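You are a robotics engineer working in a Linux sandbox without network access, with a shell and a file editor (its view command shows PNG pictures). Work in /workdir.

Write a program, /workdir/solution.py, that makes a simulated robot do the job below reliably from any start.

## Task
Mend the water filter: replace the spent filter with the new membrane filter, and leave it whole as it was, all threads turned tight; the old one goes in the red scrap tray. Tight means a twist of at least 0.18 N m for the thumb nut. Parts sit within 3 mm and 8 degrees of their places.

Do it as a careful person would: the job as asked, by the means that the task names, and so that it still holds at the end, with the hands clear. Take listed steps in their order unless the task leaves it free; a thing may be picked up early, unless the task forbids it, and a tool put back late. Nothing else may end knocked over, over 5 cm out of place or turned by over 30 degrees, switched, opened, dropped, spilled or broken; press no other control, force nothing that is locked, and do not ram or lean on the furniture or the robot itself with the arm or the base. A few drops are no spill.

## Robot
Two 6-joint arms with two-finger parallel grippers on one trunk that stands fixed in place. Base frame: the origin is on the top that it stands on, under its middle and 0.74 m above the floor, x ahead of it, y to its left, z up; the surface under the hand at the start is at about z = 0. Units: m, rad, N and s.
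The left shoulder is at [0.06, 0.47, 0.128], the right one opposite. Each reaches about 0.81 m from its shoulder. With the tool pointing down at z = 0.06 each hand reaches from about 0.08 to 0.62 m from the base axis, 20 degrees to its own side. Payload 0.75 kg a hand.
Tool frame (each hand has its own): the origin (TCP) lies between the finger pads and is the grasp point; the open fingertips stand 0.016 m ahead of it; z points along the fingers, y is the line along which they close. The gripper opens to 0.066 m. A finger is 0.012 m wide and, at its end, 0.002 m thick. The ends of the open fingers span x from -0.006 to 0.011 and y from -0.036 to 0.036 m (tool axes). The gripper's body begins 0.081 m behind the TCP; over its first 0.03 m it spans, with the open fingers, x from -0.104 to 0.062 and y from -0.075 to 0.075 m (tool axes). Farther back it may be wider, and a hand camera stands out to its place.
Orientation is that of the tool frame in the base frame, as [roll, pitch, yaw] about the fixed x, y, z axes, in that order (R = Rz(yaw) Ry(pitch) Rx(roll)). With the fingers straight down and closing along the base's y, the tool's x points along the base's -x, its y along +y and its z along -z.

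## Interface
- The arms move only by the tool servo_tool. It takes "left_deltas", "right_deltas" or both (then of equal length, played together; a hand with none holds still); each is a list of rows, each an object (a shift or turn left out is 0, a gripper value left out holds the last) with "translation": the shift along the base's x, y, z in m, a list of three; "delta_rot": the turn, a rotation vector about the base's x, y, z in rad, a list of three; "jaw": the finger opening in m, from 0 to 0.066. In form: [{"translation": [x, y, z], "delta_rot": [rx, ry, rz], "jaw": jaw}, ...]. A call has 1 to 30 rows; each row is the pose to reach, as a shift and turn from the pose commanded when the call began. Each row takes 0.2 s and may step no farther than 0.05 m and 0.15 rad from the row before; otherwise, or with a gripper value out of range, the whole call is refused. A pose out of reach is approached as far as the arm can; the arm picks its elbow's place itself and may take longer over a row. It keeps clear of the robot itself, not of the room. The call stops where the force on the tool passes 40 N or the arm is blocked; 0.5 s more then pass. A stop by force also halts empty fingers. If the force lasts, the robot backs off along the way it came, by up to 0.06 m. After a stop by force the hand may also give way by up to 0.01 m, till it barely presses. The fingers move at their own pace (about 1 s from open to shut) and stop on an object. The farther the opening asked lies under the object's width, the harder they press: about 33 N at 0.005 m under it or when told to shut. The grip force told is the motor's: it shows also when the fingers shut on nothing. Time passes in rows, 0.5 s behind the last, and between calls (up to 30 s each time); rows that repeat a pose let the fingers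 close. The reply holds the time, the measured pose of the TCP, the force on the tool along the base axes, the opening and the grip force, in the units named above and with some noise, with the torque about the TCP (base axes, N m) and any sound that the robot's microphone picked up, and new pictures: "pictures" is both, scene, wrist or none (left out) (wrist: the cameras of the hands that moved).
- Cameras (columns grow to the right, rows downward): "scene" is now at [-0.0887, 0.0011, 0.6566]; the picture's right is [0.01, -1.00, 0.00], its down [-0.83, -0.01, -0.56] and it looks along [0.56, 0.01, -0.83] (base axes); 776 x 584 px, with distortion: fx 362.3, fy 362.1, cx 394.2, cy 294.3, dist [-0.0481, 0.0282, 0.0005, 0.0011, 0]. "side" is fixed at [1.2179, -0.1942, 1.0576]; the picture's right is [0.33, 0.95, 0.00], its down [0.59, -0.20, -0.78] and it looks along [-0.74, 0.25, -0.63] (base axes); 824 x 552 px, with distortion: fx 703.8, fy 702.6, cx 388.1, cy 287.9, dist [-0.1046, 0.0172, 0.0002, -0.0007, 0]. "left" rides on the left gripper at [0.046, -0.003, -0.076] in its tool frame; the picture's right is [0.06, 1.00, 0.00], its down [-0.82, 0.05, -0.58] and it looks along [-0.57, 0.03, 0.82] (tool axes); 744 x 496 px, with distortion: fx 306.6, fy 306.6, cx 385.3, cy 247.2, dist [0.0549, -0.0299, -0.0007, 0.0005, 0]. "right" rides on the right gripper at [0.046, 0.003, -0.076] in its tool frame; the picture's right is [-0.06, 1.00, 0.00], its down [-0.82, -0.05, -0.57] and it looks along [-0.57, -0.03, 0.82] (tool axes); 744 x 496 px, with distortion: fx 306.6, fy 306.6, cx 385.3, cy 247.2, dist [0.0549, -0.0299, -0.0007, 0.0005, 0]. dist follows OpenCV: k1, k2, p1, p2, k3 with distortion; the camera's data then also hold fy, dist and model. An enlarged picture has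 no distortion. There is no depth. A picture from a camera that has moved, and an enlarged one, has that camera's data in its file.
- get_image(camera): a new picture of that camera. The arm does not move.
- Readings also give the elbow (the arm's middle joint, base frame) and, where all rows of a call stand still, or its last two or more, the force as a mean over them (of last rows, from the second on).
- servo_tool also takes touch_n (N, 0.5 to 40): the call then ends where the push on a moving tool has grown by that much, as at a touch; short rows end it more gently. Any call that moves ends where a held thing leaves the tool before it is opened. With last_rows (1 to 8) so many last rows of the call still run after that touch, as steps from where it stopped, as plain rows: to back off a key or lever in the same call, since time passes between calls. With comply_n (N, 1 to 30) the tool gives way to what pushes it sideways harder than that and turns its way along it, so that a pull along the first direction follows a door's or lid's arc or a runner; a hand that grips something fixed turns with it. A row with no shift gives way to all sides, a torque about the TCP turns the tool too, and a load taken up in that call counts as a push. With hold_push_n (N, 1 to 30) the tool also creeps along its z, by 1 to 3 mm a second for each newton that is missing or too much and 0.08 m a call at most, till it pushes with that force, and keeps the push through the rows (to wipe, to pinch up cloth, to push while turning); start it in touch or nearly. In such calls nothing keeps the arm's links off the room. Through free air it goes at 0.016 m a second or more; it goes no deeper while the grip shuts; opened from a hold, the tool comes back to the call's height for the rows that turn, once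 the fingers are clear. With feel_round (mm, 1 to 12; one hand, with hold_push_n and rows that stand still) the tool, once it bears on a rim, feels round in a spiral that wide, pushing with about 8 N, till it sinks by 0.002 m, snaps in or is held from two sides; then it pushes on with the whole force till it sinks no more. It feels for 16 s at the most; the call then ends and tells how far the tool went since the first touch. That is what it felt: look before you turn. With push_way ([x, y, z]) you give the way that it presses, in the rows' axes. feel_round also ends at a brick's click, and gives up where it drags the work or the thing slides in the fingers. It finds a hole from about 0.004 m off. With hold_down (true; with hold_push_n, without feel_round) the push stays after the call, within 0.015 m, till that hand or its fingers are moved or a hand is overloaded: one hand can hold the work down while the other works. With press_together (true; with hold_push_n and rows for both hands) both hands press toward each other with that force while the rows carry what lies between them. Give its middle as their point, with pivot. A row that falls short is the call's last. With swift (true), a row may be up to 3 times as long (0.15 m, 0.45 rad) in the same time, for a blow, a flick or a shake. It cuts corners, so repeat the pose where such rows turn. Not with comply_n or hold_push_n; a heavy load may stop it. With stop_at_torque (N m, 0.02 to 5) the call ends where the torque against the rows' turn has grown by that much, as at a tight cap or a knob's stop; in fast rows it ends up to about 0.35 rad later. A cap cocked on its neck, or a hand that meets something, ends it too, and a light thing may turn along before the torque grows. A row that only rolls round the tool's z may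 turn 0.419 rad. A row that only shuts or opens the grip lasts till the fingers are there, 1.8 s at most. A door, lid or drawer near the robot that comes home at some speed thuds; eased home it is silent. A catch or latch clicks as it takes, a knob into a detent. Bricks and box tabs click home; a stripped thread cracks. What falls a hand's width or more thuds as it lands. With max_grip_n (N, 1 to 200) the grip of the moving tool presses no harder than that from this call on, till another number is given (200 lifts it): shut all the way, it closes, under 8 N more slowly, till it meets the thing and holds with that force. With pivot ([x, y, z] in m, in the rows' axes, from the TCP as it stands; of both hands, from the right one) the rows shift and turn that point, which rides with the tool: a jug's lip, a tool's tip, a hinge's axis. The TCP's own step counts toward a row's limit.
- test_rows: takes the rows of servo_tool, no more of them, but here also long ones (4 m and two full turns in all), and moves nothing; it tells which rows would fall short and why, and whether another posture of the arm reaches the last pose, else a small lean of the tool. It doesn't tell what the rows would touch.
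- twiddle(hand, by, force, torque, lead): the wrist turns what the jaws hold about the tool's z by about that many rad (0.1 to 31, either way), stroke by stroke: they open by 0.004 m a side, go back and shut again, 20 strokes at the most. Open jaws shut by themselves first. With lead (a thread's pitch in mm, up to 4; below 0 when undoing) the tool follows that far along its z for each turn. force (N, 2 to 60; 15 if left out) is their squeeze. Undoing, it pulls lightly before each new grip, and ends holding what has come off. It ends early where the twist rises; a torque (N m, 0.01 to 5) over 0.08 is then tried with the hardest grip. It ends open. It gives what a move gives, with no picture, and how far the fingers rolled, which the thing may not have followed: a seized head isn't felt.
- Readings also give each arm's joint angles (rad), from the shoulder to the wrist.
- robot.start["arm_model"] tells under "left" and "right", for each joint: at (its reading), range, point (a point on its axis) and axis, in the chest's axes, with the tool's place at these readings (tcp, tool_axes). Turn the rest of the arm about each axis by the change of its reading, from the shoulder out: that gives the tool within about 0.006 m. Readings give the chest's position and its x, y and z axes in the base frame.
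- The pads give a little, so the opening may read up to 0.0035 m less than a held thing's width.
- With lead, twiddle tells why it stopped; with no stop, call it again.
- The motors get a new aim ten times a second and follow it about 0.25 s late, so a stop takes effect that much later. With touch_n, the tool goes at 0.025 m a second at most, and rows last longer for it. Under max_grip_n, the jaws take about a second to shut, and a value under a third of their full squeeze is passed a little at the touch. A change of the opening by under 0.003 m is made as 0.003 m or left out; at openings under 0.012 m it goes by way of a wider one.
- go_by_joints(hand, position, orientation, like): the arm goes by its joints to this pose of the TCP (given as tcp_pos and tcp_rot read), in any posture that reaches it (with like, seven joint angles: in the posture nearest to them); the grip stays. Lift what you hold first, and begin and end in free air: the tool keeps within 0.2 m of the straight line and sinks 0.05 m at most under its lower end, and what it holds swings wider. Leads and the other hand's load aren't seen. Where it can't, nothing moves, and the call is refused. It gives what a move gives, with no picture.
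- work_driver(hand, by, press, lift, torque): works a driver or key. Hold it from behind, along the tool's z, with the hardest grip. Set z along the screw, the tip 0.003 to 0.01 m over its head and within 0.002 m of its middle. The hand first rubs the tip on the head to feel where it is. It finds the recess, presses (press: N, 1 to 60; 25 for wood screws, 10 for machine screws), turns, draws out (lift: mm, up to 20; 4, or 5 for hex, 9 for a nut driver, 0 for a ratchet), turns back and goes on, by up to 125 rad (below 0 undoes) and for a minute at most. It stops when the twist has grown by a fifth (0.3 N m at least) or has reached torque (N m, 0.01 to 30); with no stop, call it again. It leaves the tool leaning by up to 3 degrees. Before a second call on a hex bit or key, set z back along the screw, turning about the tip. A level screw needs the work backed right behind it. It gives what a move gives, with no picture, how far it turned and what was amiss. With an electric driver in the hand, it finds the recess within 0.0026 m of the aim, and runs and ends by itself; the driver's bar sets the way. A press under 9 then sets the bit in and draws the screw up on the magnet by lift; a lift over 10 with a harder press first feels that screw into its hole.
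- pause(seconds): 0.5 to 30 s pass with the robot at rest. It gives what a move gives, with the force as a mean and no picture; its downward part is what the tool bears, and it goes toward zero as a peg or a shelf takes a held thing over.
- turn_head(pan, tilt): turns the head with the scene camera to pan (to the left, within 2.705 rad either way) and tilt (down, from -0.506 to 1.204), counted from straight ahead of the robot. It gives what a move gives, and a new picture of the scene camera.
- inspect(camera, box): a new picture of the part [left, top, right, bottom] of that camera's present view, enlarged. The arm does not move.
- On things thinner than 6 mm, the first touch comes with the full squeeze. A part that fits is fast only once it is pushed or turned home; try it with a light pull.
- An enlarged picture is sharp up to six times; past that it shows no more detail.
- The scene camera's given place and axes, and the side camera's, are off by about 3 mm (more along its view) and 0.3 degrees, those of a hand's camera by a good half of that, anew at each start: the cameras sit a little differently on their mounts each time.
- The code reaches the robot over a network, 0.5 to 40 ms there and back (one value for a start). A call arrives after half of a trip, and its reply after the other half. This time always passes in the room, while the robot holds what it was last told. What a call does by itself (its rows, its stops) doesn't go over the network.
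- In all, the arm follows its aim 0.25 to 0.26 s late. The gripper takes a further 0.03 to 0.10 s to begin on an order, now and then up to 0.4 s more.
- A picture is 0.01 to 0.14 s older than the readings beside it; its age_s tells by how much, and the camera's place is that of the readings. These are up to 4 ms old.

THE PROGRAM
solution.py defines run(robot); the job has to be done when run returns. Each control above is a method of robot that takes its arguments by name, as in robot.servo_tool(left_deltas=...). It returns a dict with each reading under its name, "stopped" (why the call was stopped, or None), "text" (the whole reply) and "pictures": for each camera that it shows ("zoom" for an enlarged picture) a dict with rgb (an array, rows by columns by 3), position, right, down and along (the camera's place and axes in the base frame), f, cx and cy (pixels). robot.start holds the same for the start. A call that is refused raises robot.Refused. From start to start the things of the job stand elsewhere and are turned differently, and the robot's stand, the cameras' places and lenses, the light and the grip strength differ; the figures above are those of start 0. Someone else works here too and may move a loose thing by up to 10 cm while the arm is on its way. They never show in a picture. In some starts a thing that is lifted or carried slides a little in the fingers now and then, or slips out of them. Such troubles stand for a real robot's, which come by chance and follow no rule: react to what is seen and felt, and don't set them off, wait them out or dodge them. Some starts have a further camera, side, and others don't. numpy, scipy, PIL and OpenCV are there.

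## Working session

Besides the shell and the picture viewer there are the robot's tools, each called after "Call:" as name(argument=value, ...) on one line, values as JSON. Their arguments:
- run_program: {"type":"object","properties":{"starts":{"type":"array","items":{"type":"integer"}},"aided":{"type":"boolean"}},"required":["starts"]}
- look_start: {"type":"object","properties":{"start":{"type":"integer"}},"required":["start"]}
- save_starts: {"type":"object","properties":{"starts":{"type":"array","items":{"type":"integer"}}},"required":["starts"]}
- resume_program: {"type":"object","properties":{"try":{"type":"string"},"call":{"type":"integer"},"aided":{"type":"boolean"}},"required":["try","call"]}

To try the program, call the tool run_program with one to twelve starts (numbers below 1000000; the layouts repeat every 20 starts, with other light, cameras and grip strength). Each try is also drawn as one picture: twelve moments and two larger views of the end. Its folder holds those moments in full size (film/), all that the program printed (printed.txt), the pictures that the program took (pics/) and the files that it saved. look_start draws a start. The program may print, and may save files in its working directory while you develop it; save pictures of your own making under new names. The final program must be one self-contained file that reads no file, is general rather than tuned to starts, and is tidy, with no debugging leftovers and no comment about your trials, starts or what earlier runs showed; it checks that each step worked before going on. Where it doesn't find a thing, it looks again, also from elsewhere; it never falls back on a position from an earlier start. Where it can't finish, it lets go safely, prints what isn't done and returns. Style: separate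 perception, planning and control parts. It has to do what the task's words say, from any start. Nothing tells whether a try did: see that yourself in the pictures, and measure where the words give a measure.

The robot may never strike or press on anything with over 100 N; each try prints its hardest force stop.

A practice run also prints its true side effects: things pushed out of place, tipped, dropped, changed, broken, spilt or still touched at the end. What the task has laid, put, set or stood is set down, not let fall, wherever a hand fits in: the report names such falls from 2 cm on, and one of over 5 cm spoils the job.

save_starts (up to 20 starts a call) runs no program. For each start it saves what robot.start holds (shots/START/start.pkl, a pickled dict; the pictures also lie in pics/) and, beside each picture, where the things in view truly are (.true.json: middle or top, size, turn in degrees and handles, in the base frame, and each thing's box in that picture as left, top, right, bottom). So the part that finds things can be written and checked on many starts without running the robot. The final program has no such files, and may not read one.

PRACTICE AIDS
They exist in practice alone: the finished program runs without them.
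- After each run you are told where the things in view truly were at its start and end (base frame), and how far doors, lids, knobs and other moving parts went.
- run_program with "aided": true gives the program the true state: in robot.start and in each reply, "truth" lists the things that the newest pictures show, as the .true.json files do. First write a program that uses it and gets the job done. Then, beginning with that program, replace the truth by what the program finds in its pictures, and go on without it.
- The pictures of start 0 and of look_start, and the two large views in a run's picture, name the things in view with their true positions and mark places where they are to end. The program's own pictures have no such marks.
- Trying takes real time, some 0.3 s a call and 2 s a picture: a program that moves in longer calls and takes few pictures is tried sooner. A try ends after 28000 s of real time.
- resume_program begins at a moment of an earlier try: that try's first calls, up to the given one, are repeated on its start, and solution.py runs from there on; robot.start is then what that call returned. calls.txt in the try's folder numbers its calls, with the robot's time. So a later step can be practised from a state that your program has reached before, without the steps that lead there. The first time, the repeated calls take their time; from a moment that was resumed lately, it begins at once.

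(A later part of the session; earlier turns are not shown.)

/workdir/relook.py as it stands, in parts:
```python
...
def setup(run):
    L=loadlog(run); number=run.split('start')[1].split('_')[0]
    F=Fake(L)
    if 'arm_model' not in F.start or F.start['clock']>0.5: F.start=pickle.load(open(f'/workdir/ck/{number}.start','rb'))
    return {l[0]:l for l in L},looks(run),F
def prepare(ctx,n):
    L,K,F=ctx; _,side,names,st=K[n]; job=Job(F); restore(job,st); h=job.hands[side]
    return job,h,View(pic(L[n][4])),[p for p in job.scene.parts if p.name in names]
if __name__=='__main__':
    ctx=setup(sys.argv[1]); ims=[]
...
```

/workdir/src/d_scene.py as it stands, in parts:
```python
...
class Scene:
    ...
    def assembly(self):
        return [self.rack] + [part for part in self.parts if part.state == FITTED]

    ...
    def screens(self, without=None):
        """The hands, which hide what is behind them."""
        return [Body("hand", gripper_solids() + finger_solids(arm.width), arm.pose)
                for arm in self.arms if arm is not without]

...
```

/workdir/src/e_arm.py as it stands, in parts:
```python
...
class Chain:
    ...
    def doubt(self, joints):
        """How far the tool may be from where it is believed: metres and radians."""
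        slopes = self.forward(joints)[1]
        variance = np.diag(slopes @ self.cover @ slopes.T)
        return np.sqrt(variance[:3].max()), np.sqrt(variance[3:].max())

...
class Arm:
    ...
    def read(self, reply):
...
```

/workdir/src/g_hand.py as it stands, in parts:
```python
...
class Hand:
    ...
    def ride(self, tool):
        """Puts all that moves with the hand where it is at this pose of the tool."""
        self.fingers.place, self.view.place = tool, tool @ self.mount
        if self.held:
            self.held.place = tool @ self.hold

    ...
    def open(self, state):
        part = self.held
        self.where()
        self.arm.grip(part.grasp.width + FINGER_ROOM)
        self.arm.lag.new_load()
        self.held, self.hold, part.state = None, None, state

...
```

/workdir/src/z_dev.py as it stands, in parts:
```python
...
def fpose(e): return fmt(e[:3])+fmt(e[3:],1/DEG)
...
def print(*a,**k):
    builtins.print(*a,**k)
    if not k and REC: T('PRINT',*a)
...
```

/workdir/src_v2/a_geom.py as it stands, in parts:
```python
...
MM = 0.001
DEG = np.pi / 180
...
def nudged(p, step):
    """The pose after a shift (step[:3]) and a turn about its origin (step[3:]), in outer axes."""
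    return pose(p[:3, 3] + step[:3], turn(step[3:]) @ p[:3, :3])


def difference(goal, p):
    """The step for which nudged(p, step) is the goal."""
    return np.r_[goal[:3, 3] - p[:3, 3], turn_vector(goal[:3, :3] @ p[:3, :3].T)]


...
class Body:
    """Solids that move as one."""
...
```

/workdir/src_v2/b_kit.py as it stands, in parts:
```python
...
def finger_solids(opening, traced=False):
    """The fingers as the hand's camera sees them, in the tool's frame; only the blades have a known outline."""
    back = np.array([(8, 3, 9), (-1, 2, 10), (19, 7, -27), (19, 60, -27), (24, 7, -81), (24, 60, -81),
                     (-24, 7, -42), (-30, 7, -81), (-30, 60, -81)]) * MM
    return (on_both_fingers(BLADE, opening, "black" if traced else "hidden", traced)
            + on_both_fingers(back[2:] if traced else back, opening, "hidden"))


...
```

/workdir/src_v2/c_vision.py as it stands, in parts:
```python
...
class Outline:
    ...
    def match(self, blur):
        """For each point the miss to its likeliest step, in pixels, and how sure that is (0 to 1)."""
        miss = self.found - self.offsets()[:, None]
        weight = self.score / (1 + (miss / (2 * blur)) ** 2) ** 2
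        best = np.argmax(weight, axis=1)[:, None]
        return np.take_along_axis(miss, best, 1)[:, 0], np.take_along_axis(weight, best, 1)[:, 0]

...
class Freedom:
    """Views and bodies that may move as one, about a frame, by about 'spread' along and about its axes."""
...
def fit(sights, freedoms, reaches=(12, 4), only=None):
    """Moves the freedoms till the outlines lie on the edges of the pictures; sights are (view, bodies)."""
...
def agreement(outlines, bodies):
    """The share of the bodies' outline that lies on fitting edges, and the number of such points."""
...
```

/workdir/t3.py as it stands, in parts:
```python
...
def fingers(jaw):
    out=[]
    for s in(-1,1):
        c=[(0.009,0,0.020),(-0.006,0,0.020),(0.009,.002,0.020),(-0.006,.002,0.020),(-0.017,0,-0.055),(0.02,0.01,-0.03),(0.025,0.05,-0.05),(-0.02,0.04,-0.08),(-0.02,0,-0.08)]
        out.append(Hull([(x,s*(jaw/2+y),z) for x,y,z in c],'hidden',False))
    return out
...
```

```bash
cd /workdir && cat src/g_hand.py
```

```text
# ======================================================================================
# Control: a hand that sees. It looks, takes, carries, lines up, inserts and lets go
# ======================================================================================

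def tolerance(aside, height, tilt, spin):
    return np.array([aside * MM, aside * MM, height * MM, tilt * DEG, tilt * DEG, spin * DEG])


ROUGH, FINE = tolerance(2.0, 2.5, 1.5, 2.0), tolerance(0.8, 1.3, 1.0, 1.0)
SEEN_COVER = np.diag([0.05 * MM] * 3 + [0.03 * DEG] * 3) ** 2
ORIGIN = np.zeros(3)
GAP = 0.004
# Forces that are tried one after the other, in newtons
TOUCH, NUDGE, PULL = (3, 4.5), (3, 5, 8), (3, 5, 8, 12, 16)


class Hand:
    def __init__(self, robot, side, scene):
        self.side, self.scene = side, scene
        self.arm = Arm(robot, side)
        scene.arms.append(self.arm)
        self.planner = Planner(scene, self.arm)
        self.mount = self.arm.told_mount
        self.held, self.hold = None, None
        self.view, self.fingers, self.outlines = None, None, []
        self.home = pose((0.24, 0.37 * self.arm.sign, 0.30), pointing_down(0))

    def calibrate(self):
        """Finds how the camera sits on the hand from its picture of the open fingers."""
        view = self.arm.picture()
        view.place = self.arm.told_mount.copy()
        fingers = Body("fingers", finger_solids(self.arm.width, traced=True))
        freedom = Freedom([view], view.place, [2 * MM, 2 * MM, 3 * MM] + [0.2 * DEG] * 3)
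        if agreement(fit([(view, [fingers])], [freedom], (16, 8, 4, 2)), [fingers])[0] > 0.5:
            self.mount = view.place
        self.locate(view)

    def look(self, *parts):
        """Takes a picture, and corrects the hand's place, the held part's and these parts' by it.
        Tells whether the surroundings were seen as expected."""
        return self.locate(self.arm.picture(), parts)

    def locate(self, view, parts=()):
        scene, chain = self.scene, self.arm.chain
        self.view, self.fingers = view, Body("fingers", finger_solids(self.arm.width))
        riders = [view, self.fingers] + [self.held] * (self.held is not None)
        bodies = scene.bodies() + scene.screens(self.arm) + [self.fingers]
        fixed = [body for body in bodies if body not in riders]
        before = [body.place for body in fixed]
        shift, spin = chain.doubt(self.arm.joints)
        for search in (1.0, 3.0):
            self.ride(self.arm.pose)
            if spin * search > 0.8 * DEG:
                coarse_turn(view, bodies, 3 * spin * search)
                self.ride(view.place @ inverse(self.mount))
            freedoms = [Freedom(riders, self.fingers.place, np.repeat([shift, spin], 3) * search),
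                        scene.rack_freedom(scene.rack_doubt * search)]
            freedoms += [self.freedom_of(part, part in parts) for part in scene.parts
                         if part.state == LOOSE or part is self.held or part in parts or part is scene.bar]
            self.outlines = fit([(view, bodies)], freedoms, (24, 12, 6, 3) if shift * search > 2 * MM else (12, 6, 3))
            share, count = agreement(self.outlines, fixed)
            if share > 0.5 and count > 50:
                chain.learn(self.arm.joints, self.fingers.place, SEEN_COVER)
                scene.rack_doubt = 0.5 * MM
                self.update_hold(bodies)
                return True
            for body, place in zip(fixed, before):
                body.place = place
        self.ride(self.arm.pose)
        free = [self.freedom_of(part, True) for part in scene.parts if part is self.held or part in parts]
        self.outlines = fit([(view, bodies)], free, (24, 12, 6, 3)) if free else []
        self.update_hold(bodies)
        return False

    def update_hold(self, bodies):
        """Notes where the held part was seen; if it was not, searches for how far it has slid and swung."""
        part = self.held
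        if part and not self.sees(part):
            pads, expected = self.fingers.place @ pose(PAD), self.fingers.place @ self.hold
            best = (0.5, expected)
            for swing in sorted(np.arange(-48, 50, 8) * DEG, key=abs):
                part.place = pads @ pose(rotation=turn(EY * swing)) @ inverse(pads) @ expected
                sweep(self.view, bodies, Freedom([part], pads, [2 * MM, 0, 6 * MM, 0, 4 * DEG, 0]), 40, [part])
                share, count = agreement(fit([(self.view, bodies)], [self.freedom_of(part, True)], (6, 3), [part]), [part])
                if count >= 25 and share - 0.1 * (swing != 0) > best[0]:
                    best = (share, part.place)
                if best[0] > 0.7:
                    break
            part.place = best[1]
        self.hold = part and inverse(self.fingers.place) @ part.place

    def ride(self, tool):
        """Puts all that moves with the hand where it is at this pose of the tool."""
        self.fingers.place, self.view.place = tool, tool @ self.mount
        if self.held:
            self.held.place = tool @ self.hold

    def freedom_of(self, part, wanted):
        if part is self.held:
            tool = self.fingers.place
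            return Freedom([part], tool @ pose(PAD), [1.0 * MM, 0.5 * MM, 1.0 * MM, 1 * DEG, 2 * DEG, 1 * DEG])
        if part.state == HELD:
            return Freedom([part], part.place, [1.5 * MM, 0.3 * MM, 0.3 * MM, 0.1 * DEG, 0.3 * DEG, 0.3 * DEG])
        if part.state == LOOSE:
            doubt = 4 * MM if wanted else 0.5 * MM
            return level_freedom([part], part.centre, doubt, 0 if part.round and part.stands else 12 * doubt)
        if part in self.scene.in_slots():
            return Freedom([part], part.place, [0.5 * MM, 0.5 * MM, 0, 0.2 * DEG, 0.2 * DEG, 0])
        climb = 0.5 * MM * wanted
        return Freedom([part], part.place, [0.5 * MM, 0.5 * MM, climb, 0, 0, 0 if part.round else 0.2 * DEG])

    def sees(self, part):
        share, count = agreement(self.outlines, [part])
        return share > 0.35 and count >= 12

    def confirm(self, part):
        """Makes sure that the last picture, or else a new one, shows a part in its place."""
        if not self.sees(part):
            self.look(part)
        if not self.sees(part):
            part.state = LOST
            raise Trouble(f"the {part.name} is not seen in its place")

    def where(self):
        """The place of the held part."""
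        self.held.place = self.arm.pose @ self.hold
        return self.held.place

    def height(self):
        return self.where()[2, 3]

    def load(self, jaw=None):
        return self.planner.load(max(self.arm.width, jaw or 0), self.held, self.hold)

    def go(self, goal, jaw=None):
        """Travels to a pose of the tool, clear of everything."""
        self.arm.follow(self.planner.route(goal, self.load(jaw)), jaw)
        self.check()

    def rest(self):
        if norm((self.home - self.arm.pose)[:3, 3]) > 0.03:
            self.go(self.home)

    def look_at(self, point, headings, *parts):
        viewpoint = self.planner.viewpoint(point, headings, self.load())
        if norm(difference(viewpoint, self.arm.pose) * np.repeat([1, 0.1], 3)) > 0.012:
            self.go(viewpoint)
        return self.look(*parts)

    @property
    def snapped(self):
        """Whether the part that the hand last lifted has since been heard to snap home."""
        return "snap" in self.arm.heard

    def check(self):
        """Makes sure that the held part is still between the fingers."""
        part = self.held
        if self.has_lost():
            raise Trouble(f"the {part.name} is not in the fingers")

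    def has_lost(self):
        part = self.held
        if part is None or abs(self.arm.width - part.grasp.width + 0.003) < 0.006:
            return False
        self.where()
        self.held, self.hold, part.state = None, None, LOST
        return True

    def steer(self, goal, point, within, look):
        """Looks and corrects till a point of the tool is where goal() has it; goal() uses the last look()."""
        for _ in range(4):
            look()
            miss = np.abs(self.arm.miss(goal(), point, within)[0]).max()
            if miss > 8:
                self.arm.move(goal())
            else:
                self.arm.settle(goal(), point, within)
                self.check()
                if miss < 5:
                    return

    def surround(self, part, grip):
        """Brings the open fingers down on both sides of a part."""
        if grip is None:
            raise Trouble(f"the {self.side} hand has no grip on the {part.name}")
        goal = lambda height: drawn_back(part.place @ grip, height)
        above = 0.011 + np.max((apply(part.place, part.points) - apply(goal(0), PAD)) @ (goal(1) - goal(0))[:3, 3])
        self.go(goal(max(HOVER, above)), part.grasp.width + FINGER_ROOM)
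        self.look(part)
        self.confirm(part)
        self.arm.move(goal(above), 0.08)
        self.steer(lambda: goal(above), PAD, ROUGH, lambda: self.look(part))
        self.confirm(part)
        self.arm.move(goal(0))
        self.arm.settle(goal(0), PAD, FINE)

    def close_on(self, part):
        self.arm.grip(0)
        self.arm.lag.new_load()
        hold = inverse(self.arm.pose) @ part.place
        self.held, self.hold = part, shifted(hold, -EY * apply(hold, EZ * part.grasp.height)[1])
        part.state = HELD
        self.check()

    def take(self, part, grip):
        self.surround(part, grip)
        self.close_on(part)
        self.draw_out()

    def open(self, state):
        part = self.held
        self.where()
        self.arm.grip(part.grasp.width + FINGER_ROOM)
        self.arm.lag.new_load()
        self.held, self.hold, part.state = None, None, state

    def retreat(self):
        goal = self.planner.way_out(self.held is not None)
        if goal is not None:
            self.arm.move(goal, 0.08)

    def carry(self, place):
        self.go(place @ inverse(self.hold))

    def bring(self, place, speed=0.05, free=True):
        """Moves the held part straight to a place."""
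        self.arm.move(place @ inverse(self.hold), speed, free=free)
        self.check()

    def line_up(self, place, within, look):
        """Brings the held part to where place() has it."""
        self.steer(lambda: place() @ inverse(self.hold), self.hold[:3, 3], within, look)

    def press(self, level, forces):
        """Pushes or pulls the held part towards a height, with the next force each time that it stalls.
        Tells whether it got there or snapped home."""
        way = np.sign(level - self.height())
        for force in forces:
            for _ in range(10):
                before = self.height()
                self.arm.push(way * force * EZ)
                self.check()
                if way * (self.height() - level) > 0 or (way < 0 and self.snapped):
                    return True
                if way * (self.height() - before) < 0.2 * MM * force:
                    break
        return False

    def draw_out(self):
        """Lifts the held part straight out of its seat, or off the top that it stands on."""
        part, start = self.held, self.where()
        self.scene.rack_doubt = 2 * MM
        stages = 3 if self.scene.engaged(part) else 1
        for rise in np.linspace(0, lift_of(part), stages + 1)[1:]:
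            self.bring(raised(start, rise), 0.03 if stages > 1 else 0.05, free=False)
            level = start[2, 3] + rise - 0.006
            if self.height() < level and not self.press(level, PULL):
                raise Trouble(f"the {part.name} is stuck")
        self.arm.heard = ""
        self.look()

    def set_down(self, place, *parts):
        """Sets the held part on a flat top, at place(), lets go, and sees where it stands."""
        part = self.held
        self.carry(raised(place(), HOVER))
        self.look(*parts)
        for other in parts:
            self.confirm(other)
        self.bring(raised(place(), GAP))
        self.line_up(lambda: raised(place(), GAP), ROUGH, self.look)
        self.press(place()[2, 3] - 0.008, TOUCH)
        self.leave(place()[2, 3], LOOSE)

    def leave(self, height, state):
        """Lets go of a part that stands at this height, draws back and looks at it."""
        part = self.held
        self.open(state)
        part.place = upright((*part.place[:2, 3], height), yaw_of(part.place))
        self.retreat()
        self.look(part)

    def feel_in(self, place, look):
        """Lines the held part up over its seat, place(), and dabs it down till it begins to enter."""
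        part, entry = self.held, self.held.entry
        over = lambda gap: raised(place(), entry.height + gap - place()[2, 3])
        spin = entry.play / 2 / entry.span / DEG if entry.span else 1.5
        within = tolerance(entry.play / 2 / MM, 1.5, 0.5 if part is self.scene.bar else 0.8, spin)
        groping = Groping(entry)
        self.carry(over(0.025))
        if not look() and not look():
            raise Trouble("the rack is not seen in its place")
        for attempt in range(14):
            step = groping.next_step()
            goal = lambda: shifted(nudged(over(GAP), step), -GAP * self.arm.push_drift())
            self.bring(goal(), free=attempt == 0)
            self.line_up(goal, within, look)
            self.scene.rack_doubt = 1 * MM
            sank = self.press(entry.height - 0.004, TOUCH)
            tried = difference(self.where(), place())
            if sank:
                self.look()
                if self.scene.engaged(part):
                    return
            groping.missed(tried)
        raise Trouble(f"the {part.name} does not go in")

    def push_home(self, place, forces):
        """Lowers a part that has begun to enter to the height of its seat, and presses it on."""
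        home = place[2, 3]
        seat = upright((*self.where()[:2, 3], home), yaw_of(self.where()))
        while self.height() > home + 0.006 and not self.snapped:
            level = self.height() - 0.004
            self.bring(raised(seat, max(level - home - 0.005, 0.002)), free=False)
            if self.height() > level and not self.press(level, NUDGE):
                break
        self.press(home - 0.004, forces)
        self.look()
        if self.height() > home + 0.002:
            part = self.held
            self.draw_out()
            raise Trouble(f"the {part.name} does not go home")

    def back_off(self):
        """Gets free after a trouble: leaves a part that is in its seat there, and rises into free air."""
        if self.held:
            self.arm.grip(0)
            self.where()
            if not self.has_lost() and self.scene.engaged(self.held):
                self.open(FITTED)
        if self.held is None and self.arm.width < FINGER_ROOM:
            self.arm.grip(FINGER_ROOM)
        if self.arm.pose[2, 3] < self.home[2, 3] - HOVER:
            self.retreat()
        if not self.arm.anchored:
            self.arm.anchor()
```

```bash
cd /workdir && cat src/e_arm.py; export OMP_NUM_THREADS=1; python3 relook.py 011_start44 2 5 42 78
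```

```text
# ======================================================================================
# Control: the soft arms. Their readings are corrected by what the hand cameras show
# ======================================================================================

JOINTS = [0, 1, 3, 4, 5, 6]
BASE, SHOULDER, ELBOW, FOREARM, WRIST, ROLL = range(6)
STIFFNESS = np.array([45.0, 125.0, 225.0, 10.0, 37.0, 10.0])
# The elbow's bend: the least on any move, on the planned way, and at a planned grip
LEAST_BEND, FAIR_BEND, EASY_BEND = 0.25, 0.45, 0.65
LEAST_WRIST, ROLL_RANGE = 0.35, 2.9
WIDE_OPEN, ROW_TIME, MOST_ROWS = 0.066, 0.2, 30


class Trouble(Exception):
    """A step that did not work."""


class Chain:
    """The joints of one arm, with what is wrong in them: joint zeros, link lengths and a local rest."""

    SPREAD = np.r_[[3 * DEG] * 6, [5 * MM] * 3, [1.5 * MM] * 9, [0.7 * MM] * 3, [0.15 * DEG] * 3]
    LOCAL = slice(18, 24)

    def __init__(self, model, chest, sign):
        self.sign = sign
        self.zero = np.array(model["at"])[JOINTS]
        self.limits = np.array(model["range"])[JOINTS]
        self.points = apply(chest, np.array(model["point"])[JOINTS])
        self.axes = unit(np.array(model["axis"])[JOINTS]) @ chest[:3, :3].T
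        self.tool = chest @ pose(model["tcp"], Rotation.from_matrix(np.array(model["tool_axes"]).T).as_matrix())
        self.errors = np.zeros(len(self.SPREAD))
        self.cover = np.diag(self.SPREAD ** 2)

    def forward(self, joints, true=True):
        """The tool's pose, and how it changes with each error (the first six: with each joint)."""
        errors = self.errors if true else np.zeros_like(self.errors)
        rotation, shift = np.eye(3), errors[6:9].copy()
        points, axes, links = [], [], [rotation]
        for number, angle in enumerate(joints + errors[:6] - self.zero):
            points.append(rotation @ self.points[number] + shift)
            axes.append(rotation @ self.axes[number])
            rotation = rotation @ turn(self.axes[number] * angle)
            shift = points[-1] - rotation @ self.points[number]
            if number in (1, 2, 5):
                shift = shift + rotation @ errors[6 + 3 * len(links):9 + 3 * len(links)]
                links.append(rotation)
        tool = pose(shift, rotation) @ self.tool
        axes = np.array(axes)
        slopes = np.hstack([np.vstack([np.cross(axes, tool[:3, 3] - points).T, axes.T]),
                            np.vstack([np.hstack(links), np.zeros((3, 12))]), np.eye(6)])
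        return nudged(tool, errors[self.LOCAL]), slopes

    def solve(self, goal, joints, true=True):
        """The joint angles near the given ones that put the tool at the goal, or None."""
        for _ in range(25):
            tool, slopes = self.forward(joints, true)
            miss, slopes = difference(goal, tool), slopes[:, :6]
            if norm(miss) < 2e-6:
                return joints
            step = np.linalg.solve(slopes.T @ slopes + 1e-6 * np.eye(6), slopes.T @ miss)
            joints = joints + step * min(1.0, 0.35 / np.abs(step).max())
        return None

    def posture(self, goal, near=None, bend=LEAST_BEND):
        """Comfortable joint angles for a goal, or None."""
        if near is None:
            azimuth = np.arctan2(*(goal[:3, 3] - self.points[BASE])[1::-1])
            near = np.array([-self.sign * azimuth, 0.3, 1.1, 0, 1.5, self.sign * wrapped(heading_of(goal) - azimuth)])
        joints = self.solve(goal, near)
        if joints is None or joints[ELBOW] < bend or joints[WRIST] < LEAST_WRIST:
            return None
        return joints if np.all(np.abs(joints - self.limits.mean(axis=1)) < np.ptp(self.limits, axis=1) / 2 - 0.05) else None

    def line(self, start, joints, goal, count):
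        """Poses and joint angles along a straight line, eased in and out; None if out of reach."""
        last = self.posture(goal, joints if norm(difference(goal, start)[3:]) < 0.5 else None)
        last = self.posture(goal) if last is None else last
        if last is None:
            return None
        spin = self.sign * (last[ROLL] - joints[ROLL] - last[BASE] + joints[BASE])
        spin += wrapped(yaw_of(goal[:3, :3] @ start[:3, :3].T) - spin)
        tip = turn_vector(turn(-EZ * spin) @ goal[:3, :3] @ start[:3, :3].T)
        path = []
        for share in np.sin(np.linspace(0, np.pi / 2, count + 1)[1:]) ** 2:
            tool = pose(start[:3, 3] + share * (goal - start)[:3, 3],
                        turn(EZ * spin * share) @ turn(tip * share) @ start[:3, :3])
            found = self.solve(tool, path[-1][1] if path else joints)
            if found is None or np.any((found < self.limits[:, 0]) | (found > self.limits[:, 1])):
                return None
            path.append((tool, found))
        return path

    def travel(self, joints_moved):
        """The local rest is forgotten as the arm leaves the place where it was seen."""
        keep = np.ones(len(self.errors))
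        keep[self.LOCAL] = np.exp(-0.03 - 1.5 * norm(joints_moved[:5]) - 0.4 * abs(joints_moved[5]))
        self.errors = self.errors * keep
        self.cover = self.cover * np.outer(keep, keep) + np.diag((1 - keep ** 2) * self.SPREAD ** 2)

    def doubt(self, joints):
        """How far the tool may be from where it is believed: metres and radians."""
        slopes = self.forward(joints)[1]
        variance = np.diag(slopes @ self.cover @ slopes.T)
        return np.sqrt(variance[:3].max()), np.sqrt(variance[3:].max())

    def learn(self, joints, seen, cover):
        """Takes in that the tool was seen at this pose (an iterated Kalman step)."""
        before = self.errors
        for _ in range(3):
            tool, slopes = self.forward(joints)
            gain = self.cover @ slopes.T @ np.linalg.inv(slopes @ self.cover @ slopes.T + cover)
            self.errors = before + gain @ (difference(seen, tool) + slopes @ (self.errors - before))
        self.cover = self.cover - gain @ slopes @ self.cover
        self.cover = (self.cover + self.cover.T) / 2


class Lag:
    """How far the joints stay behind their aims: by a sag under load, and by friction against their way."""

    SAG = np.array([0, 0.049, 0.018, 0, 0, 0])
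    FRICTION = np.array([2.5, 18.5, 5.5, 1.5, 3.3, 3.0]) * 1e-3
    SCATTER = np.array([1.5, 2.0, 3.0, 2.2, 2.3, 2.4]) * 1e-3
    DRIFT = np.array([0.1, 1.0, 0.5, 0.5, 0.5, 0.2]) * 1e-3

    def __init__(self):
        self.bias, self.friction = np.zeros(6), self.FRICTION.copy()
        self.cover = np.array([np.diag([4 * drift, 0.25 * friction]) ** 2
                               for drift, friction in zip(self.DRIFT, self.FRICTION)])

    @staticmethod
    def loaded(slopes):
        """The shoulder's friction grows with its lever."""
        return np.r_[1, 0.11 + abs(slopes[2, SHOULDER]) / 0.47, 1, 1, 1, 1]

    def expected(self, slopes, way):
        return self.SAG * slopes[2, :6] + self.bias + self.friction * self.loaded(slopes) * way

    def new_load(self):
        self.cover[:, 0, 0] += (5 * self.DRIFT) ** 2

    def learn(self, slopes, way, surprise):
        """Takes in by how much the joints that moved stayed further behind than expected."""
        for joint in np.flatnonzero((way != 0) & (np.abs(surprise) < 0.03)):
            cover = self.cover[joint] + np.diag([self.DRIFT[joint], 0.03 * self.FRICTION[joint]]) ** 2
            row = np.array([1, (way * self.loaded(slopes))[joint]])
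            gain = cover @ row / (row @ cover @ row + self.SCATTER[joint] ** 2)
            self.bias[joint] += gain[0] * surprise[joint]
            self.friction[joint] = max(self.friction[joint] + gain[1] * surprise[joint], 0)
            self.cover[joint] = cover - np.outer(gain, row @ cover)


class Arm:
    """Moves one hand. Poses are true ones; the joints' lag and wanted forces are fed forward."""

    def __init__(self, robot, side):
        self.robot, self.side = robot, side
        self.sign = 1 if side == "left" else -1
        chest = pose(robot.start["chest position"], np.array(robot.start["chest axes"]).T)
        self.chain = Chain(robot.start["arm_model"][side], chest, self.sign)
        self.lag = Lag()
        self.heard = ""
        self.joints = np.array(robot.start[f"{side}_joint angles"])[JOINTS]
        self.read(robot.start)
        self.aim, self.anchored = self.joints.copy(), False
        self.told_mount = inverse(self.told(self.joints)) @ View(robot.start["pictures"][side]).told

    @property
    def pose(self):
        return self.chain.forward(self.joints)[0]

    def told(self, joints):
        return self.chain.forward(joints, true=False)[0]

    def read(self, reply):
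        value = lambda name: np.array(reply[f"{self.side}_{name}"], float)
        told = pose(value("tcp_pos"), Rotation.from_euler("xyz", value("tcp_rot")).as_matrix())
        joints = self.blend(told, value("joint angles")[JOINTS])
        self.chain.travel(joints - self.joints)
        self.joints = joints
        self.force, self.torque = value("force"), value("torque")
        self.width = float(value("grip_width"))
        self.heard += str(reply.get("heard") or "")

    def call(self, tool, aim, **arguments):
        """Runs a tool that leaves the motors at this aim, unless it is stopped on the way."""
        try:
            reply = tool(**arguments)
        except self.robot.Refused as refusal:
            raise Trouble(f"a move of the {self.side} arm was refused: {refusal}") from refusal
        self.read(reply)
        self.aim = aim
        if reply.get("stopped"):
            self.aim, self.anchored = self.aim_for(self.joints), False
            raise Trouble(f"the {self.side} arm was {reply['stopped']}")

    def blend(self, told, joints):
        """The joint angles that suit both the told pose and the coarser told angles."""
        tool, slopes = self.chain.forward(joints, true=False)
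        weights = np.r_[1, 1, 1, 0.15, 0.15, 0.15]
        slopes = slopes[:, :6] * weights[:, None]
        miss = difference(told, tool) * weights
        return joints + np.linalg.solve(slopes.T @ slopes + 0.05 ** 2 * np.eye(6), slopes.T @ miss)

    def picture(self):
        return View(self.robot.get_image(camera=self.side)["pictures"][self.side])

    def aim_for(self, joints, way=0.0):
        return joints + self.lag.expected(self.chain.forward(joints)[1], way)

    def anchor(self):
        """Gives the motors a known aim, from which all later rows count. The hand must be in free air."""
        aim = self.aim_for(self.joints)
        told = self.told(aim)
        self.call(self.robot.go_by_joints, aim, hand=self.side, position=told[:3, 3].tolist(),
                  orientation=Rotation.from_matrix(told[:3, :3]).as_euler("xyz").tolist(),
                  like=np.insert(aim, 2, 0).tolist())
        self.anchored = True

    def play(self, aims, jaw=None):
        """Sends joint aims to the motors as rows of tool poses, in steps that the rows allow."""
        steps = []
        for last, aim in zip([self.aim] + aims, aims):
            step = difference(self.told(aim), self.told(last))
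            if np.abs(aim - last)[:ROLL].max() < 1e-9:
                count = abs(aim - last)[ROLL] / 0.41
            else:
                count = max(norm(step[:3]) / 0.045, norm(step[3:]) / 0.135, abs(aim - last)[ROLL] / 0.2)
            count = max(int(np.ceil(count)), 1)
            steps += [last + (aim - last) * (k + 1) / count for k in range(count)]
        for batch in np.array_split(steps, -(-len(steps) // MOST_ROWS)):
            base = self.told(self.aim)
            rows = [difference(self.told(aim), base) for aim in batch]
            rows = [{"translation": row[:3].tolist(), "delta_rot": row[3:].tolist()} for row in rows]
            if jaw is not None:
                rows[0]["jaw"] = float(np.clip(jaw, 0, WIDE_OPEN))
            self.call(self.robot.servo_tool, batch[-1], **{f"{self.side}_deltas": rows})

    def follow(self, path, jaw=None, free=True, insist=0.0):
        """Runs through joint angles; each aim leads by the friction of the joints that move.
        A joint that has not yielded to its present lead keeps up to 'insist' more of it."""
        aims, reached, way = [], self.joints, np.zeros(6)
        for joints in path:
            moving = np.abs(joints - reached) > 6e-4
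            way = np.where(moving, np.sign(joints - reached), way)
            reached = np.where(moving, joints, reached)
            more = np.clip(way * (self.aim - self.aim_for(self.joints, way)), 0, insist) if insist else 0
            aims.append(self.aim_for(reached, way) + way * more)
        before = self.joints
        self.play(aims + aims[-1:], jaw)
        if free and self.anchored:
            slopes = self.chain.forward(self.joints)[1]
            surprise = self.aim - self.joints - self.lag.expected(slopes, way)
            self.lag.learn(slopes, way * (np.abs(self.joints - before) > 2e-3), surprise)

    def path_to(self, goal, speed, start=None):
        """Poses and joint angles, one for each row, along a straight line from (pose, joints) to the goal."""
        tool, joints = start or (self.pose, self.joints)
        last = self.chain.posture(goal)
        swing = max(norm(difference(goal, tool)[3:]), 0 if last is None else abs(last - joints)[ROLL])
        count = int(np.ceil(max(norm((goal - tool)[:3, 3]) / (speed * ROW_TIME), swing / 0.1, 1)))
        return self.chain.line(tool, joints, goal, count + (count > 1))

    def move(self, goal, speed=0.05, jaw=None, free=True):
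        path = self.path_to(goal, speed)
        if path is None:
            raise Trouble(f"the {self.side} hand cannot reach {goal[:3, 3].round(3)}")
        self.follow([joints for _, joints in path], jaw, free)

    def miss(self, goal, point, tolerance):
        """How far a point of the tool and its axes are from the goal, in tolerances, and the slopes of that."""
        tool, slopes = self.chain.forward(self.joints)
        slopes = slopes[:, :6].copy()
        slopes[:3] += np.cross(slopes[3:].T, tool[:3, :3] @ point).T
        return difference(goal @ pose(point), tool @ pose(point)) / tolerance, slopes / tolerance[:, None]

    def settle(self, goal, point, tolerance, tries=8):
        """Small corrections, by as few joints as will do, till a point of the tool is where the goal has it.
        Tells whether it already was."""
        for attempt in range(tries):
            miss, slopes = self.miss(goal, point, tolerance)
            if max(norm(miss[:2]), abs(miss[2]), norm(miss[3:5]), abs(miss[5])) < 1:
                return attempt == 0
            choices = []
            for used in itertools.product((0, 1), repeat=6):
                columns = slopes * used
                step = np.linalg.solve(columns.T @ columns + np.eye(6) / 0.05 ** 2, columns.T @ miss)
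                scatter = np.sum((columns * Lag.SCATTER) ** 2)
                choices.append((norm(miss - columns @ step) ** 2 + 0.5 * scatter + 1e3 * (not any(used)), step))
            self.follow([self.joints + min(choices, key=lambda choice: choice[0])[1]], insist=0.008 * (attempt > 0))
        return False

    def pushing(self, force):
        """The aim at which the tool pushes with this force. The shoulder drives and the other joints brace."""
        strain = self.chain.forward(self.joints)[1][:3, :6].T @ force / STIFFNESS
        return self.aim_for(self.joints, np.eye(6)[SHOULDER] * np.sign(strain)) + strain

    def push(self, force, rows=2):
        """Builds up a force. Where nothing resists, the tool moves on by about 2 mm for each newton."""
        start, aim = self.pushing(force * 1e-3), self.pushing(force)
        self.play([start + (aim - start) * (k + 1) / rows for k in range(rows)] + [aim])

    def push_drift(self):
        """How far the tool strays to the side for each metre that a push takes it down."""
        arc = self.chain.forward(self.joints)[1][:3, SHOULDER]
        return -arc / arc[2] * (1, 1, 0)

    def grip(self, width):
        """Takes the strain off the joints and moves the fingers."""
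        rest = self.aim_for(self.joints)
        if np.abs(rest - self.aim).max() > 2e-3:
            self.play([rest])
        self.play([self.aim], width)

    @property
    def winding(self):
        """The angle of the last joint; it grows as the tool turns clockwise, seen from above."""
        return -self.sign * self.joints[ROLL]

    def wind(self, winding, force=np.zeros(3), dwell=0):
        """Turns the last joint alone while the tool pushes with a force, and stays there for some rows."""
        start = self.pushing(force)
        self.play([start] + [np.r_[start[:ROLL], -self.sign * winding]] * (1 + dwell))

    def twist(self):
        """The clockwise torque on what the fingers hold, by the motor's torque and by the joint's lag."""
        lag = self.sign * (self.joints - self.aim)[ROLL] * STIFFNESS[ROLL]
        return (lag + self.torque[2]) / 2 - self.lag.friction[ROLL] * STIFFNESS[ROLL]


def pointing_down(heading):
    """A tool rotation with the fingers straight down. At heading 0 the hand's camera looks ahead."""
    return turn(EZ * heading) @ np.diag([-1.0, 1.0, -1.0])


def heading_of(tool):
    return float(np.arctan2(-tool[0, 1], tool[1, 1]))

2 True [-2.2 -2.8 4.6][0.4 0.4 1.8] [('board', 1.0, 89), ('rack', 0.835820895522388, 56)]
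5 True [-1.6 0.9 -2.5][-0.0 0.2 0.1] [('board', 1.0, 150), ('rack', 0.9, 117), ('clamp bar', 0.14285714285714285, 2), ('white filter', 0.4, 10), ('blue filter', 0.14285714285714285, 1)]
42 True [8.5 -3.1 -4.3][0.2 0.6 -0.1] [('board', 0.99609375, 255), ('new filter', 0.8181818181818182, 27), ('clamp bar', 0.6810344827586207, 79), ('white filter', 0.1, 2), ('blue filter', 0.08333333333333333, 2), ('spent filter', 0.21875, 7), ('green filter', 0.3793103448275862, 11), ('right thumb nut', 0.3103448275862069, 9), ('left pipe link', 0.31451612903225806, 39)]
78 True [-0.0 0.0 -0.0][0.0 0.0 0.0] [('board', 1.0, 260), ('new filter', 0.896551724137931, 26), ('clamp bar', 0.8245614035087719, 141), ('white filter', 0.4722222222222222, 17), ('blue filter', 0.6666666666666666, 10), ('spent filter', 0.7142857142857143, 25), ('green filter', 0.8823529411764706, 30), ('right stud', 0.6666666666666666, 2), ('right thumb nut', 0.625, 20), ('left pipe link', 0.3708609271523179, 56)]
```

View /workdir/v/relook.png

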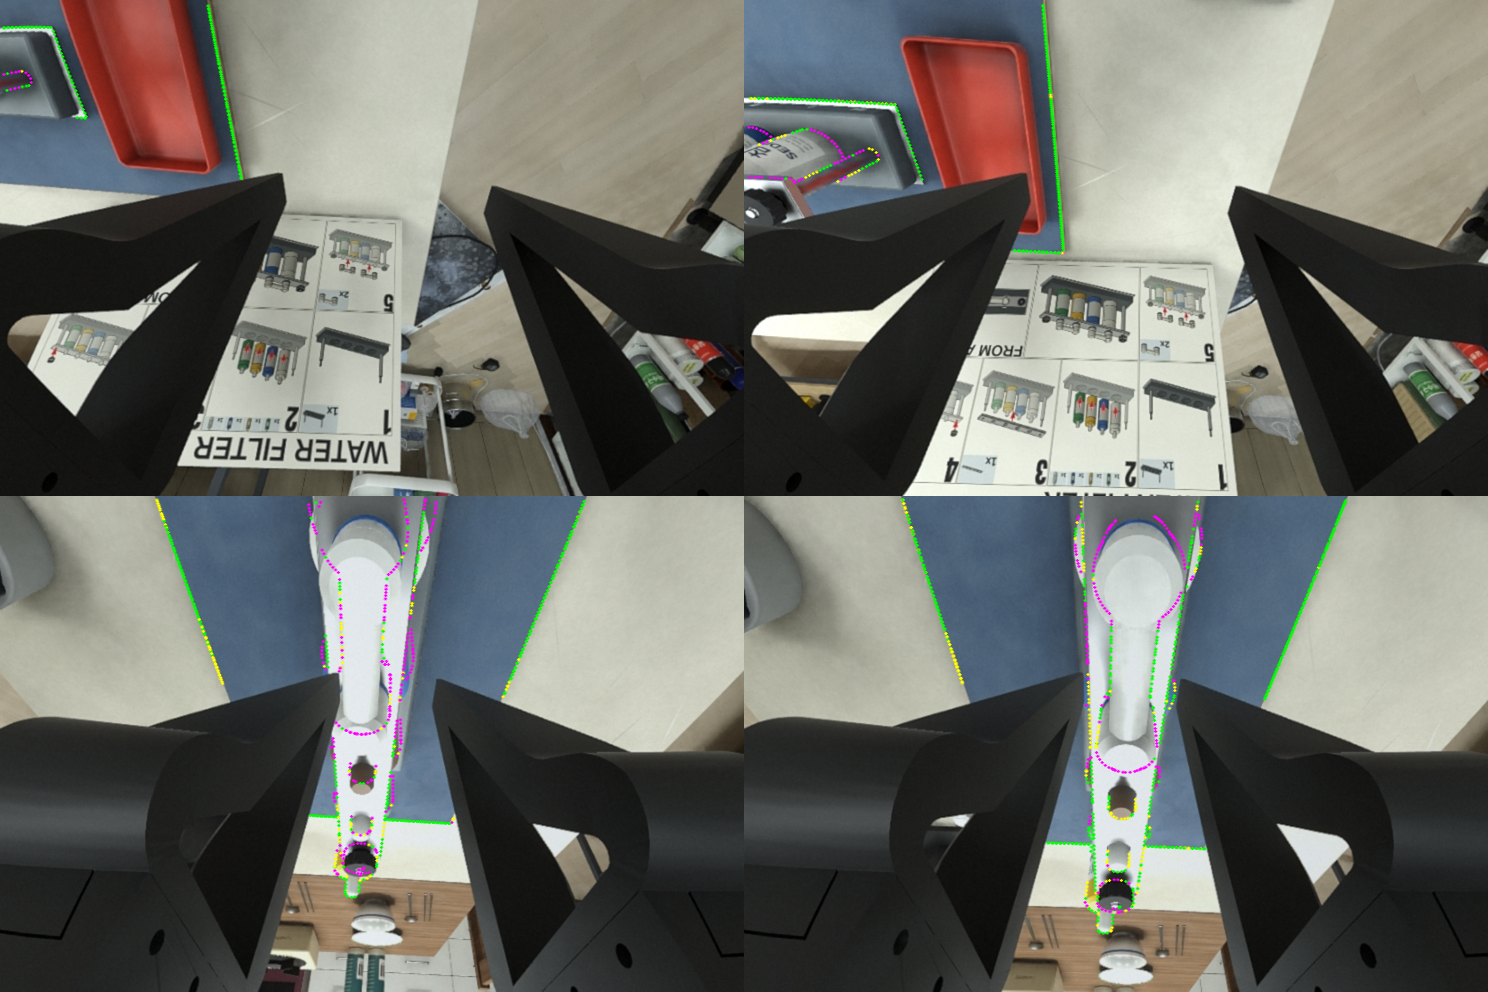

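```bash
cd /workdir && export OMP_NUM_THREADS=1; cat > t45.py <<'EOF'
import sys,time
exec(open('relook.py').read().split("if __name__")[0])
ctx=setup(sys.argv[1])
rng=np.random.default_rng(1)
for n in map(int,sys.argv[2:]):
    job,h,view,parts=prepare(ctx,n); scene=job.scene
    print(n,'doubt',np.array(h.arm.chain.doubt(h.arm.joints))/[MM,DEG],'mount',fpose(difference(h.mount,h.arm.told_mount)),'errors',(h.arm.chain.errors[:6]/DEG).round(1),(h.arm.chain.errors[6:18]/MM).round(1))
    pre=h.arm.pose
    h.view,h.fingers=view,Body("fingers",finger_solids(h.arm.width))
    riders=[view,h.fingers]+[h.held]*(h.held is not None)
    bodies=scene.bodies()+scene.screens(h.arm)+[h.fingers]
    fixed=[b for b in bodies if b not in riders]
    res=[]
    t=time.time()
    for k in range(12):
        h.ride(nudged(pre,rng.normal(size=6)*np.repeat([8*MM,0.0],3)*(k>0)))
        fr=Freedom(riders,h.fingers.place,np.repeat([10*MM,2*DEG],3))
        o=fit([(view,bodies)],[fr],(24,12,6,3))
        res.append((agreement(o,fixed)[::-1],agreement(o,scene.assembly()),fpose(difference(h.fingers.place,pre)),k))
    print('time each',(time.time()-t)/12)
    for r in sorted(res,reverse=True): print('  ',r[0][0],round(r[0][1],2),'asm',round(r[1][0],2),r[2],r[3])
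EOF
python3 t45.py 011_start44 2 5 42 78
```

```text
2 doubt [20.25  5.2 ] mount [0.7 -1.9 0.1][-0.0 0.1 -0.2] errors [0. 0. 0. 0. 0. 0.] [0. 0. 0. 0. 0. 0. 0. 0. 0. 0. 0. 0.]
time each 0.07547968626022339
   145 0.93 asm 0.84 [2.5 -5.8 8.4][1.0 0.8 1.5] 9
   145 0.92 asm 0.82 [2.4 -3.3 1.1][0.2 0.8 1.5] 8
   145 0.92 asm 0.81 [-2.5 -3.7 2.0][0.3 0.2 1.8] 1
   144 0.92 asm 0.81 [-3.7 -3.6 1.2][0.3 0.1 1.9] 3
   144 0.92 asm 0.81 [-0.6 -3.8 1.9][0.3 0.5 1.7] 7
   143 0.91 asm 0.79 [-3.1 -2.7 -1.8][-0.1 0.2 1.8] 2
   143 0.91 asm 0.79 [0.1 -3.3 0.4][0.2 0.5 1.7] 0
   143 0.91 asm 0.78 [-2.6 -5.0 5.2][0.7 0.2 1.8] 6
   142 0.91 asm 0.79 [7.8 -2.8 -0.5][0.1 1.4 1.2] 5
   142 0.89 asm 0.75 [0.4 -1.2 -6.5][-0.6 0.6 1.6] 10
   140 0.9 asm 0.77 [0.7 0.2 -11.2][-1.1 0.6 1.6] 11
   114 0.7 asm 0.33 [-22.4 -3.7 1.4][0.3 0.6 1.6] 4
5 doubt [2.59 0.18] mount [0.7 -1.9 0.1][-0.0 0.1 -0.2] errors [ 0.4  0.  -0.7 -0.3  1.1  2.1] [ 0.2 -1.7  1.   0.  -0.1  0.1  0.  -0.1  0.1  0.  -0.1  0.1]
time each 0.09245242675145467
   303 0.92 asm 0.85 [1.8 2.0 -1.1][-0.2 0.8 0.0] 0
   302 0.92 asm 0.84 [1.9 2.0 -1.2][-0.2 0.8 0.0] 3
   301 0.92 asm 0.85 [1.7 2.1 -1.3][-0.2 0.8 0.0] 10
   301 0.91 asm 0.84 [2.1 2.0 -1.3][-0.2 0.9 -0.0] 6
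   300 0.92 asm 0.85 [1.7 2.1 -1.4][-0.2 0.8 0.0] 7
   300 0.91 asm 0.83 [1.8 1.9 -1.3][-0.2 0.8 0.0] 11
   298 0.91 asm 0.84 [1.8 2.4 -1.5][-0.3 0.8 0.0] 2
   297 0.91 asm 0.83 [1.7 2.2 -1.5][-0.2 0.8 0.0] 4
   296 0.91 asm 0.83 [1.8 1.9 -0.8][-0.2 0.9 0.0] 5
   295 0.92 asm 0.84 [2.0 1.9 -1.4][-0.2 0.8 -0.0] 8
   294 0.91 asm 0.83 [1.8 1.7 -0.7][-0.1 0.9 0.0] 1
   275 0.85 asm 0.71 [-2.3 3.0 -4.8][-0.5 0.1 0.1] 9
42 doubt [4.65 0.21] mount [0.7 -1.9 0.1][-0.0 0.1 -0.2] errors [ 0.9 -0.7  1.1 -0.2  0.1  2.6] [ 1.1  0.6  4.7 -0.2 -0.4  0.6  1.2 -0.4  0.4  0.   0.1  0.4]
time each 0.17040681838989258
   643 0.91 asm 0.85 [9.9 8.9 -5.0][-0.6 0.9 -0.2] 6
   540 0.7 asm 0.54 [10.2 2.5 -4.7][-0.2 0.9 -0.3] 1
   506 0.67 asm 0.49 [10.2 -4.5 -4.4][0.3 0.9 -0.4] 11
   489 0.65 asm 0.48 [10.2 -9.1 -4.2][0.7 0.9 -0.4] 9
   469 0.63 asm 0.46 [10.2 -12.1 -4.2][0.9 0.9 -0.5] 8
   340 0.49 asm 0.24 [5.8 -9.0 -3.6][0.7 0.1 0.4] 0
   337 0.47 asm 0.19 [2.4 -2.5 -3.6][0.3 -0.5 0.3] 4
   331 0.47 asm 0.19 [2.4 -2.4 -3.6][0.4 -0.5 0.4] 3
   330 0.46 asm 0.18 [2.4 -1.6 -3.6][0.3 -0.5 0.4] 10
   306 0.41 asm 0.13 [1.0 2.1 -3.6][0.1 -0.8 0.3] 7
   256 0.32 asm 0.06 [-5.5 6.4 -3.5][-0.0 -2.1 0.0] 2
   230 0.31 asm 0.06 [-9.1 -0.1 -3.1][0.6 -2.7 0.4] 5
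78 doubt [0.05 0.03] mount [0.7 -1.9 0.1][-0.0 0.1 -0.2] errors [0.5 0.1 0.  0.1 0.8 2.4] [ 2.  -2.9  0.7 -0.4  0.   2.7  0.2  0.   0.3 -1.4  2.6 -0.4]
time each 0.16474640369415283
   647 0.85 asm 0.76 [0.1 3.3 -0.2][-0.2 0.0 -0.0] 1
   644 0.85 asm 0.76 [0.1 3.3 -0.2][-0.3 0.0 -0.0] 0
   644 0.85 asm 0.76 [0.1 3.3 -0.2][-0.2 0.0 -0.0] 7
   643 0.85 asm 0.76 [0.1 3.3 -0.2][-0.2 0.0 -0.0] 4
   643 0.85 asm 0.76 [0.1 3.3 -0.2][-0.3 0.0 -0.0] 3
   643 0.85 asm 0.76 [0.1 3.3 -0.2][-0.2 0.0 -0.1] 10
   642 0.84 asm 0.75 [0.1 3.3 -0.2][-0.2 0.0 -0.0] 9
   635 0.84 asm 0.75 [0.1 3.3 -0.2][-0.2 0.0 -0.0] 5
   633 0.84 asm 0.74 [0.1 3.3 -0.2][-0.2 0.0 -0.0] 11
   609 0.81 asm 0.69 [0.0 3.2 -0.2][-0.2 0.0 -0.0] 6
   598 0.78 asm 0.65 [0.0 1.9 -0.1][-0.2 0.0 -0.0] 2
   553 0.71 asm 0.55 [0.0 -1.5 -0.1][0.1 0.0 0.0] 8
```

```bash
cd /workdir && python3 - <<'EOF'
import re,glob
import numpy as np
for d in sorted(glob.glob('runs/011_*')):
    S=[];first=[]
    for l in open(d+'/trace.txt'):
        m=re.match(r'#(\d+) t\d+ (\w) look (\w+) ([\d.]+)/(\d+) corr \[([^\]]*)\]\[([^\]]*)\]',l)
        if m:
            S.append((m[3]=='True',float(m[4]),int(m[5]),np.abs(np.array(m[6].split(),float)).max(),m[2],int(m[1])))
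    sh=np.array([s[1] for s in S]); ok=np.array([s[0] for s in S])
    print(d[5:],len(S),'fail',(~ok).sum(),'pct',np.percentile(sh[ok],[2,10,25,50]).round(2),'<0.8:',(sh[ok]<0.8).sum(),'first',[(s[4],s[1],s[3]) for s in S[:4]],'big',[(s[5],s[4],s[1],s[3]) for s in S[4:] if s[3]>3][:6])
EOF
```

```text
011_start40 175 fail 8 pct [0.73 0.81 0.84 0.9 ] <0.8: 11 first [('l', 0.82, np.float64(4.2)), ('l', 0.94, np.float64(4.2)), ('r', 0.84, np.float64(9.0)), ('r', 0.81, np.float64(4.0))] big []
011_start41 132 fail 7 pct [0.72 0.76 0.8  0.87] <0.8: 31 first [('l', 0.0, np.float64(0.0)), ('l', 0.0, np.float64(0.0)), ('r', 0.79, np.float64(7.1)), ('r', 0.81, np.float64(2.7))] big [(45, 'l', 0.9, np.float64(9.3)), (57, 'l', 0.74, np.float64(3.5))]
011_start42 138 fail 6 pct [0.67 0.8  0.85 0.89] <0.8: 11 first [('l', 0.8, np.float64(0.3)), ('l', 0.91, np.float64(1.3)), ('r', 0.8, np.float64(8.5)), ('r', 0.91, np.float64(5.3))] big []
011_start43 139 fail 7 pct [0.66 0.77 0.86 0.89] <0.8: 18 first [('l', 0.82, np.float64(10.4)), ('l', 0.89, np.float64(4.2)), ('r', 0.82, np.float64(9.4)), ('r', 0.88, np.float64(3.2))] big []
011_start44 82 fail 1 pct [0.54 0.61 0.68 0.77] <0.8: 45 first [('l', 0.93, np.float64(4.6)), ('l', 0.86, np.float64(2.5)), ('r', 0.78, np.float64(1.9)), ('r', 0.91, np.float64(2.9))] big [(42, 'l', 0.65, np.float64(8.5)), (108, 'l', 0.61, np.float64(3.1)), (182, 'l', 0.55, np.float64(4.2))]
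011_start45 136 fail 6 pct [0.74 0.79 0.85 0.89] <0.8: 14 first [('l', 0.78, np.float64(9.3)), ('l', 0.92, np.float64(3.6)), ('r', 0.85, np.float64(7.9)), ('r', 0.88, np.float64(3.4))] big []
011_start46 138 fail 7 pct [0.75 0.81 0.84 0.88] <0.8: 11 first [('l', 0.8, np.float64(7.5)), ('l', 0.93, np.float64(1.7)), ('r', 0.87, np.float64(10.9)), ('r', 0.88, np.float64(5.6))] big []
011_start47 139 fail 7 pct [0.71 0.75 0.8  0.85] <0.8: 32 first [('l', 0.71, np.float64(7.3)), ('l', 0.91, np.float64(1.3)), ('r', 0.71, np.float64(2.8)), ('r', 0.81, np.float64(1.0))] big []
011_start48 141 fail 12 pct [0.59 0.75 0.8  0.84] <0.8: 31 first [('l', 0.76, np.float64(5.1)), ('l', 0.93, np.float64(1.3)), ('r', 0.82, np.float64(6.5)), ('r', 0.84, np.float64(4.0))] big []
011_start49 135 fail 6 pct [0.76 0.82 0.85 0.89] <0.8: 8 first [('l', 0.76, np.float64(3.7)), ('l', 0.91, np.float64(2.8)), ('r', 0.86, np.float64(4.2)), ('r', 0.89, np.float64(2.3))] big []
011_start50 137 fail 7 pct [0.73 0.81 0.85 0.88] <0.8: 11 first [('l', 0.81, np.float64(4.4)), ('l', 0.96, np.float64(5.7)), ('r', 0.81, np.float64(8.8)), ('r', 0.91, np.float64(2.6))] big []
011_start57 137 fail 6 pct [0.74 0.79 0.84 0.88] <0.8: 18 first [('l', 0.82, np.float64(7.3)), ('l', 0.91, np.float64(4.7)), ('r', 0.77, np.float64(5.1)), ('r', 0.89, np.float64(1.5))] big []
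```

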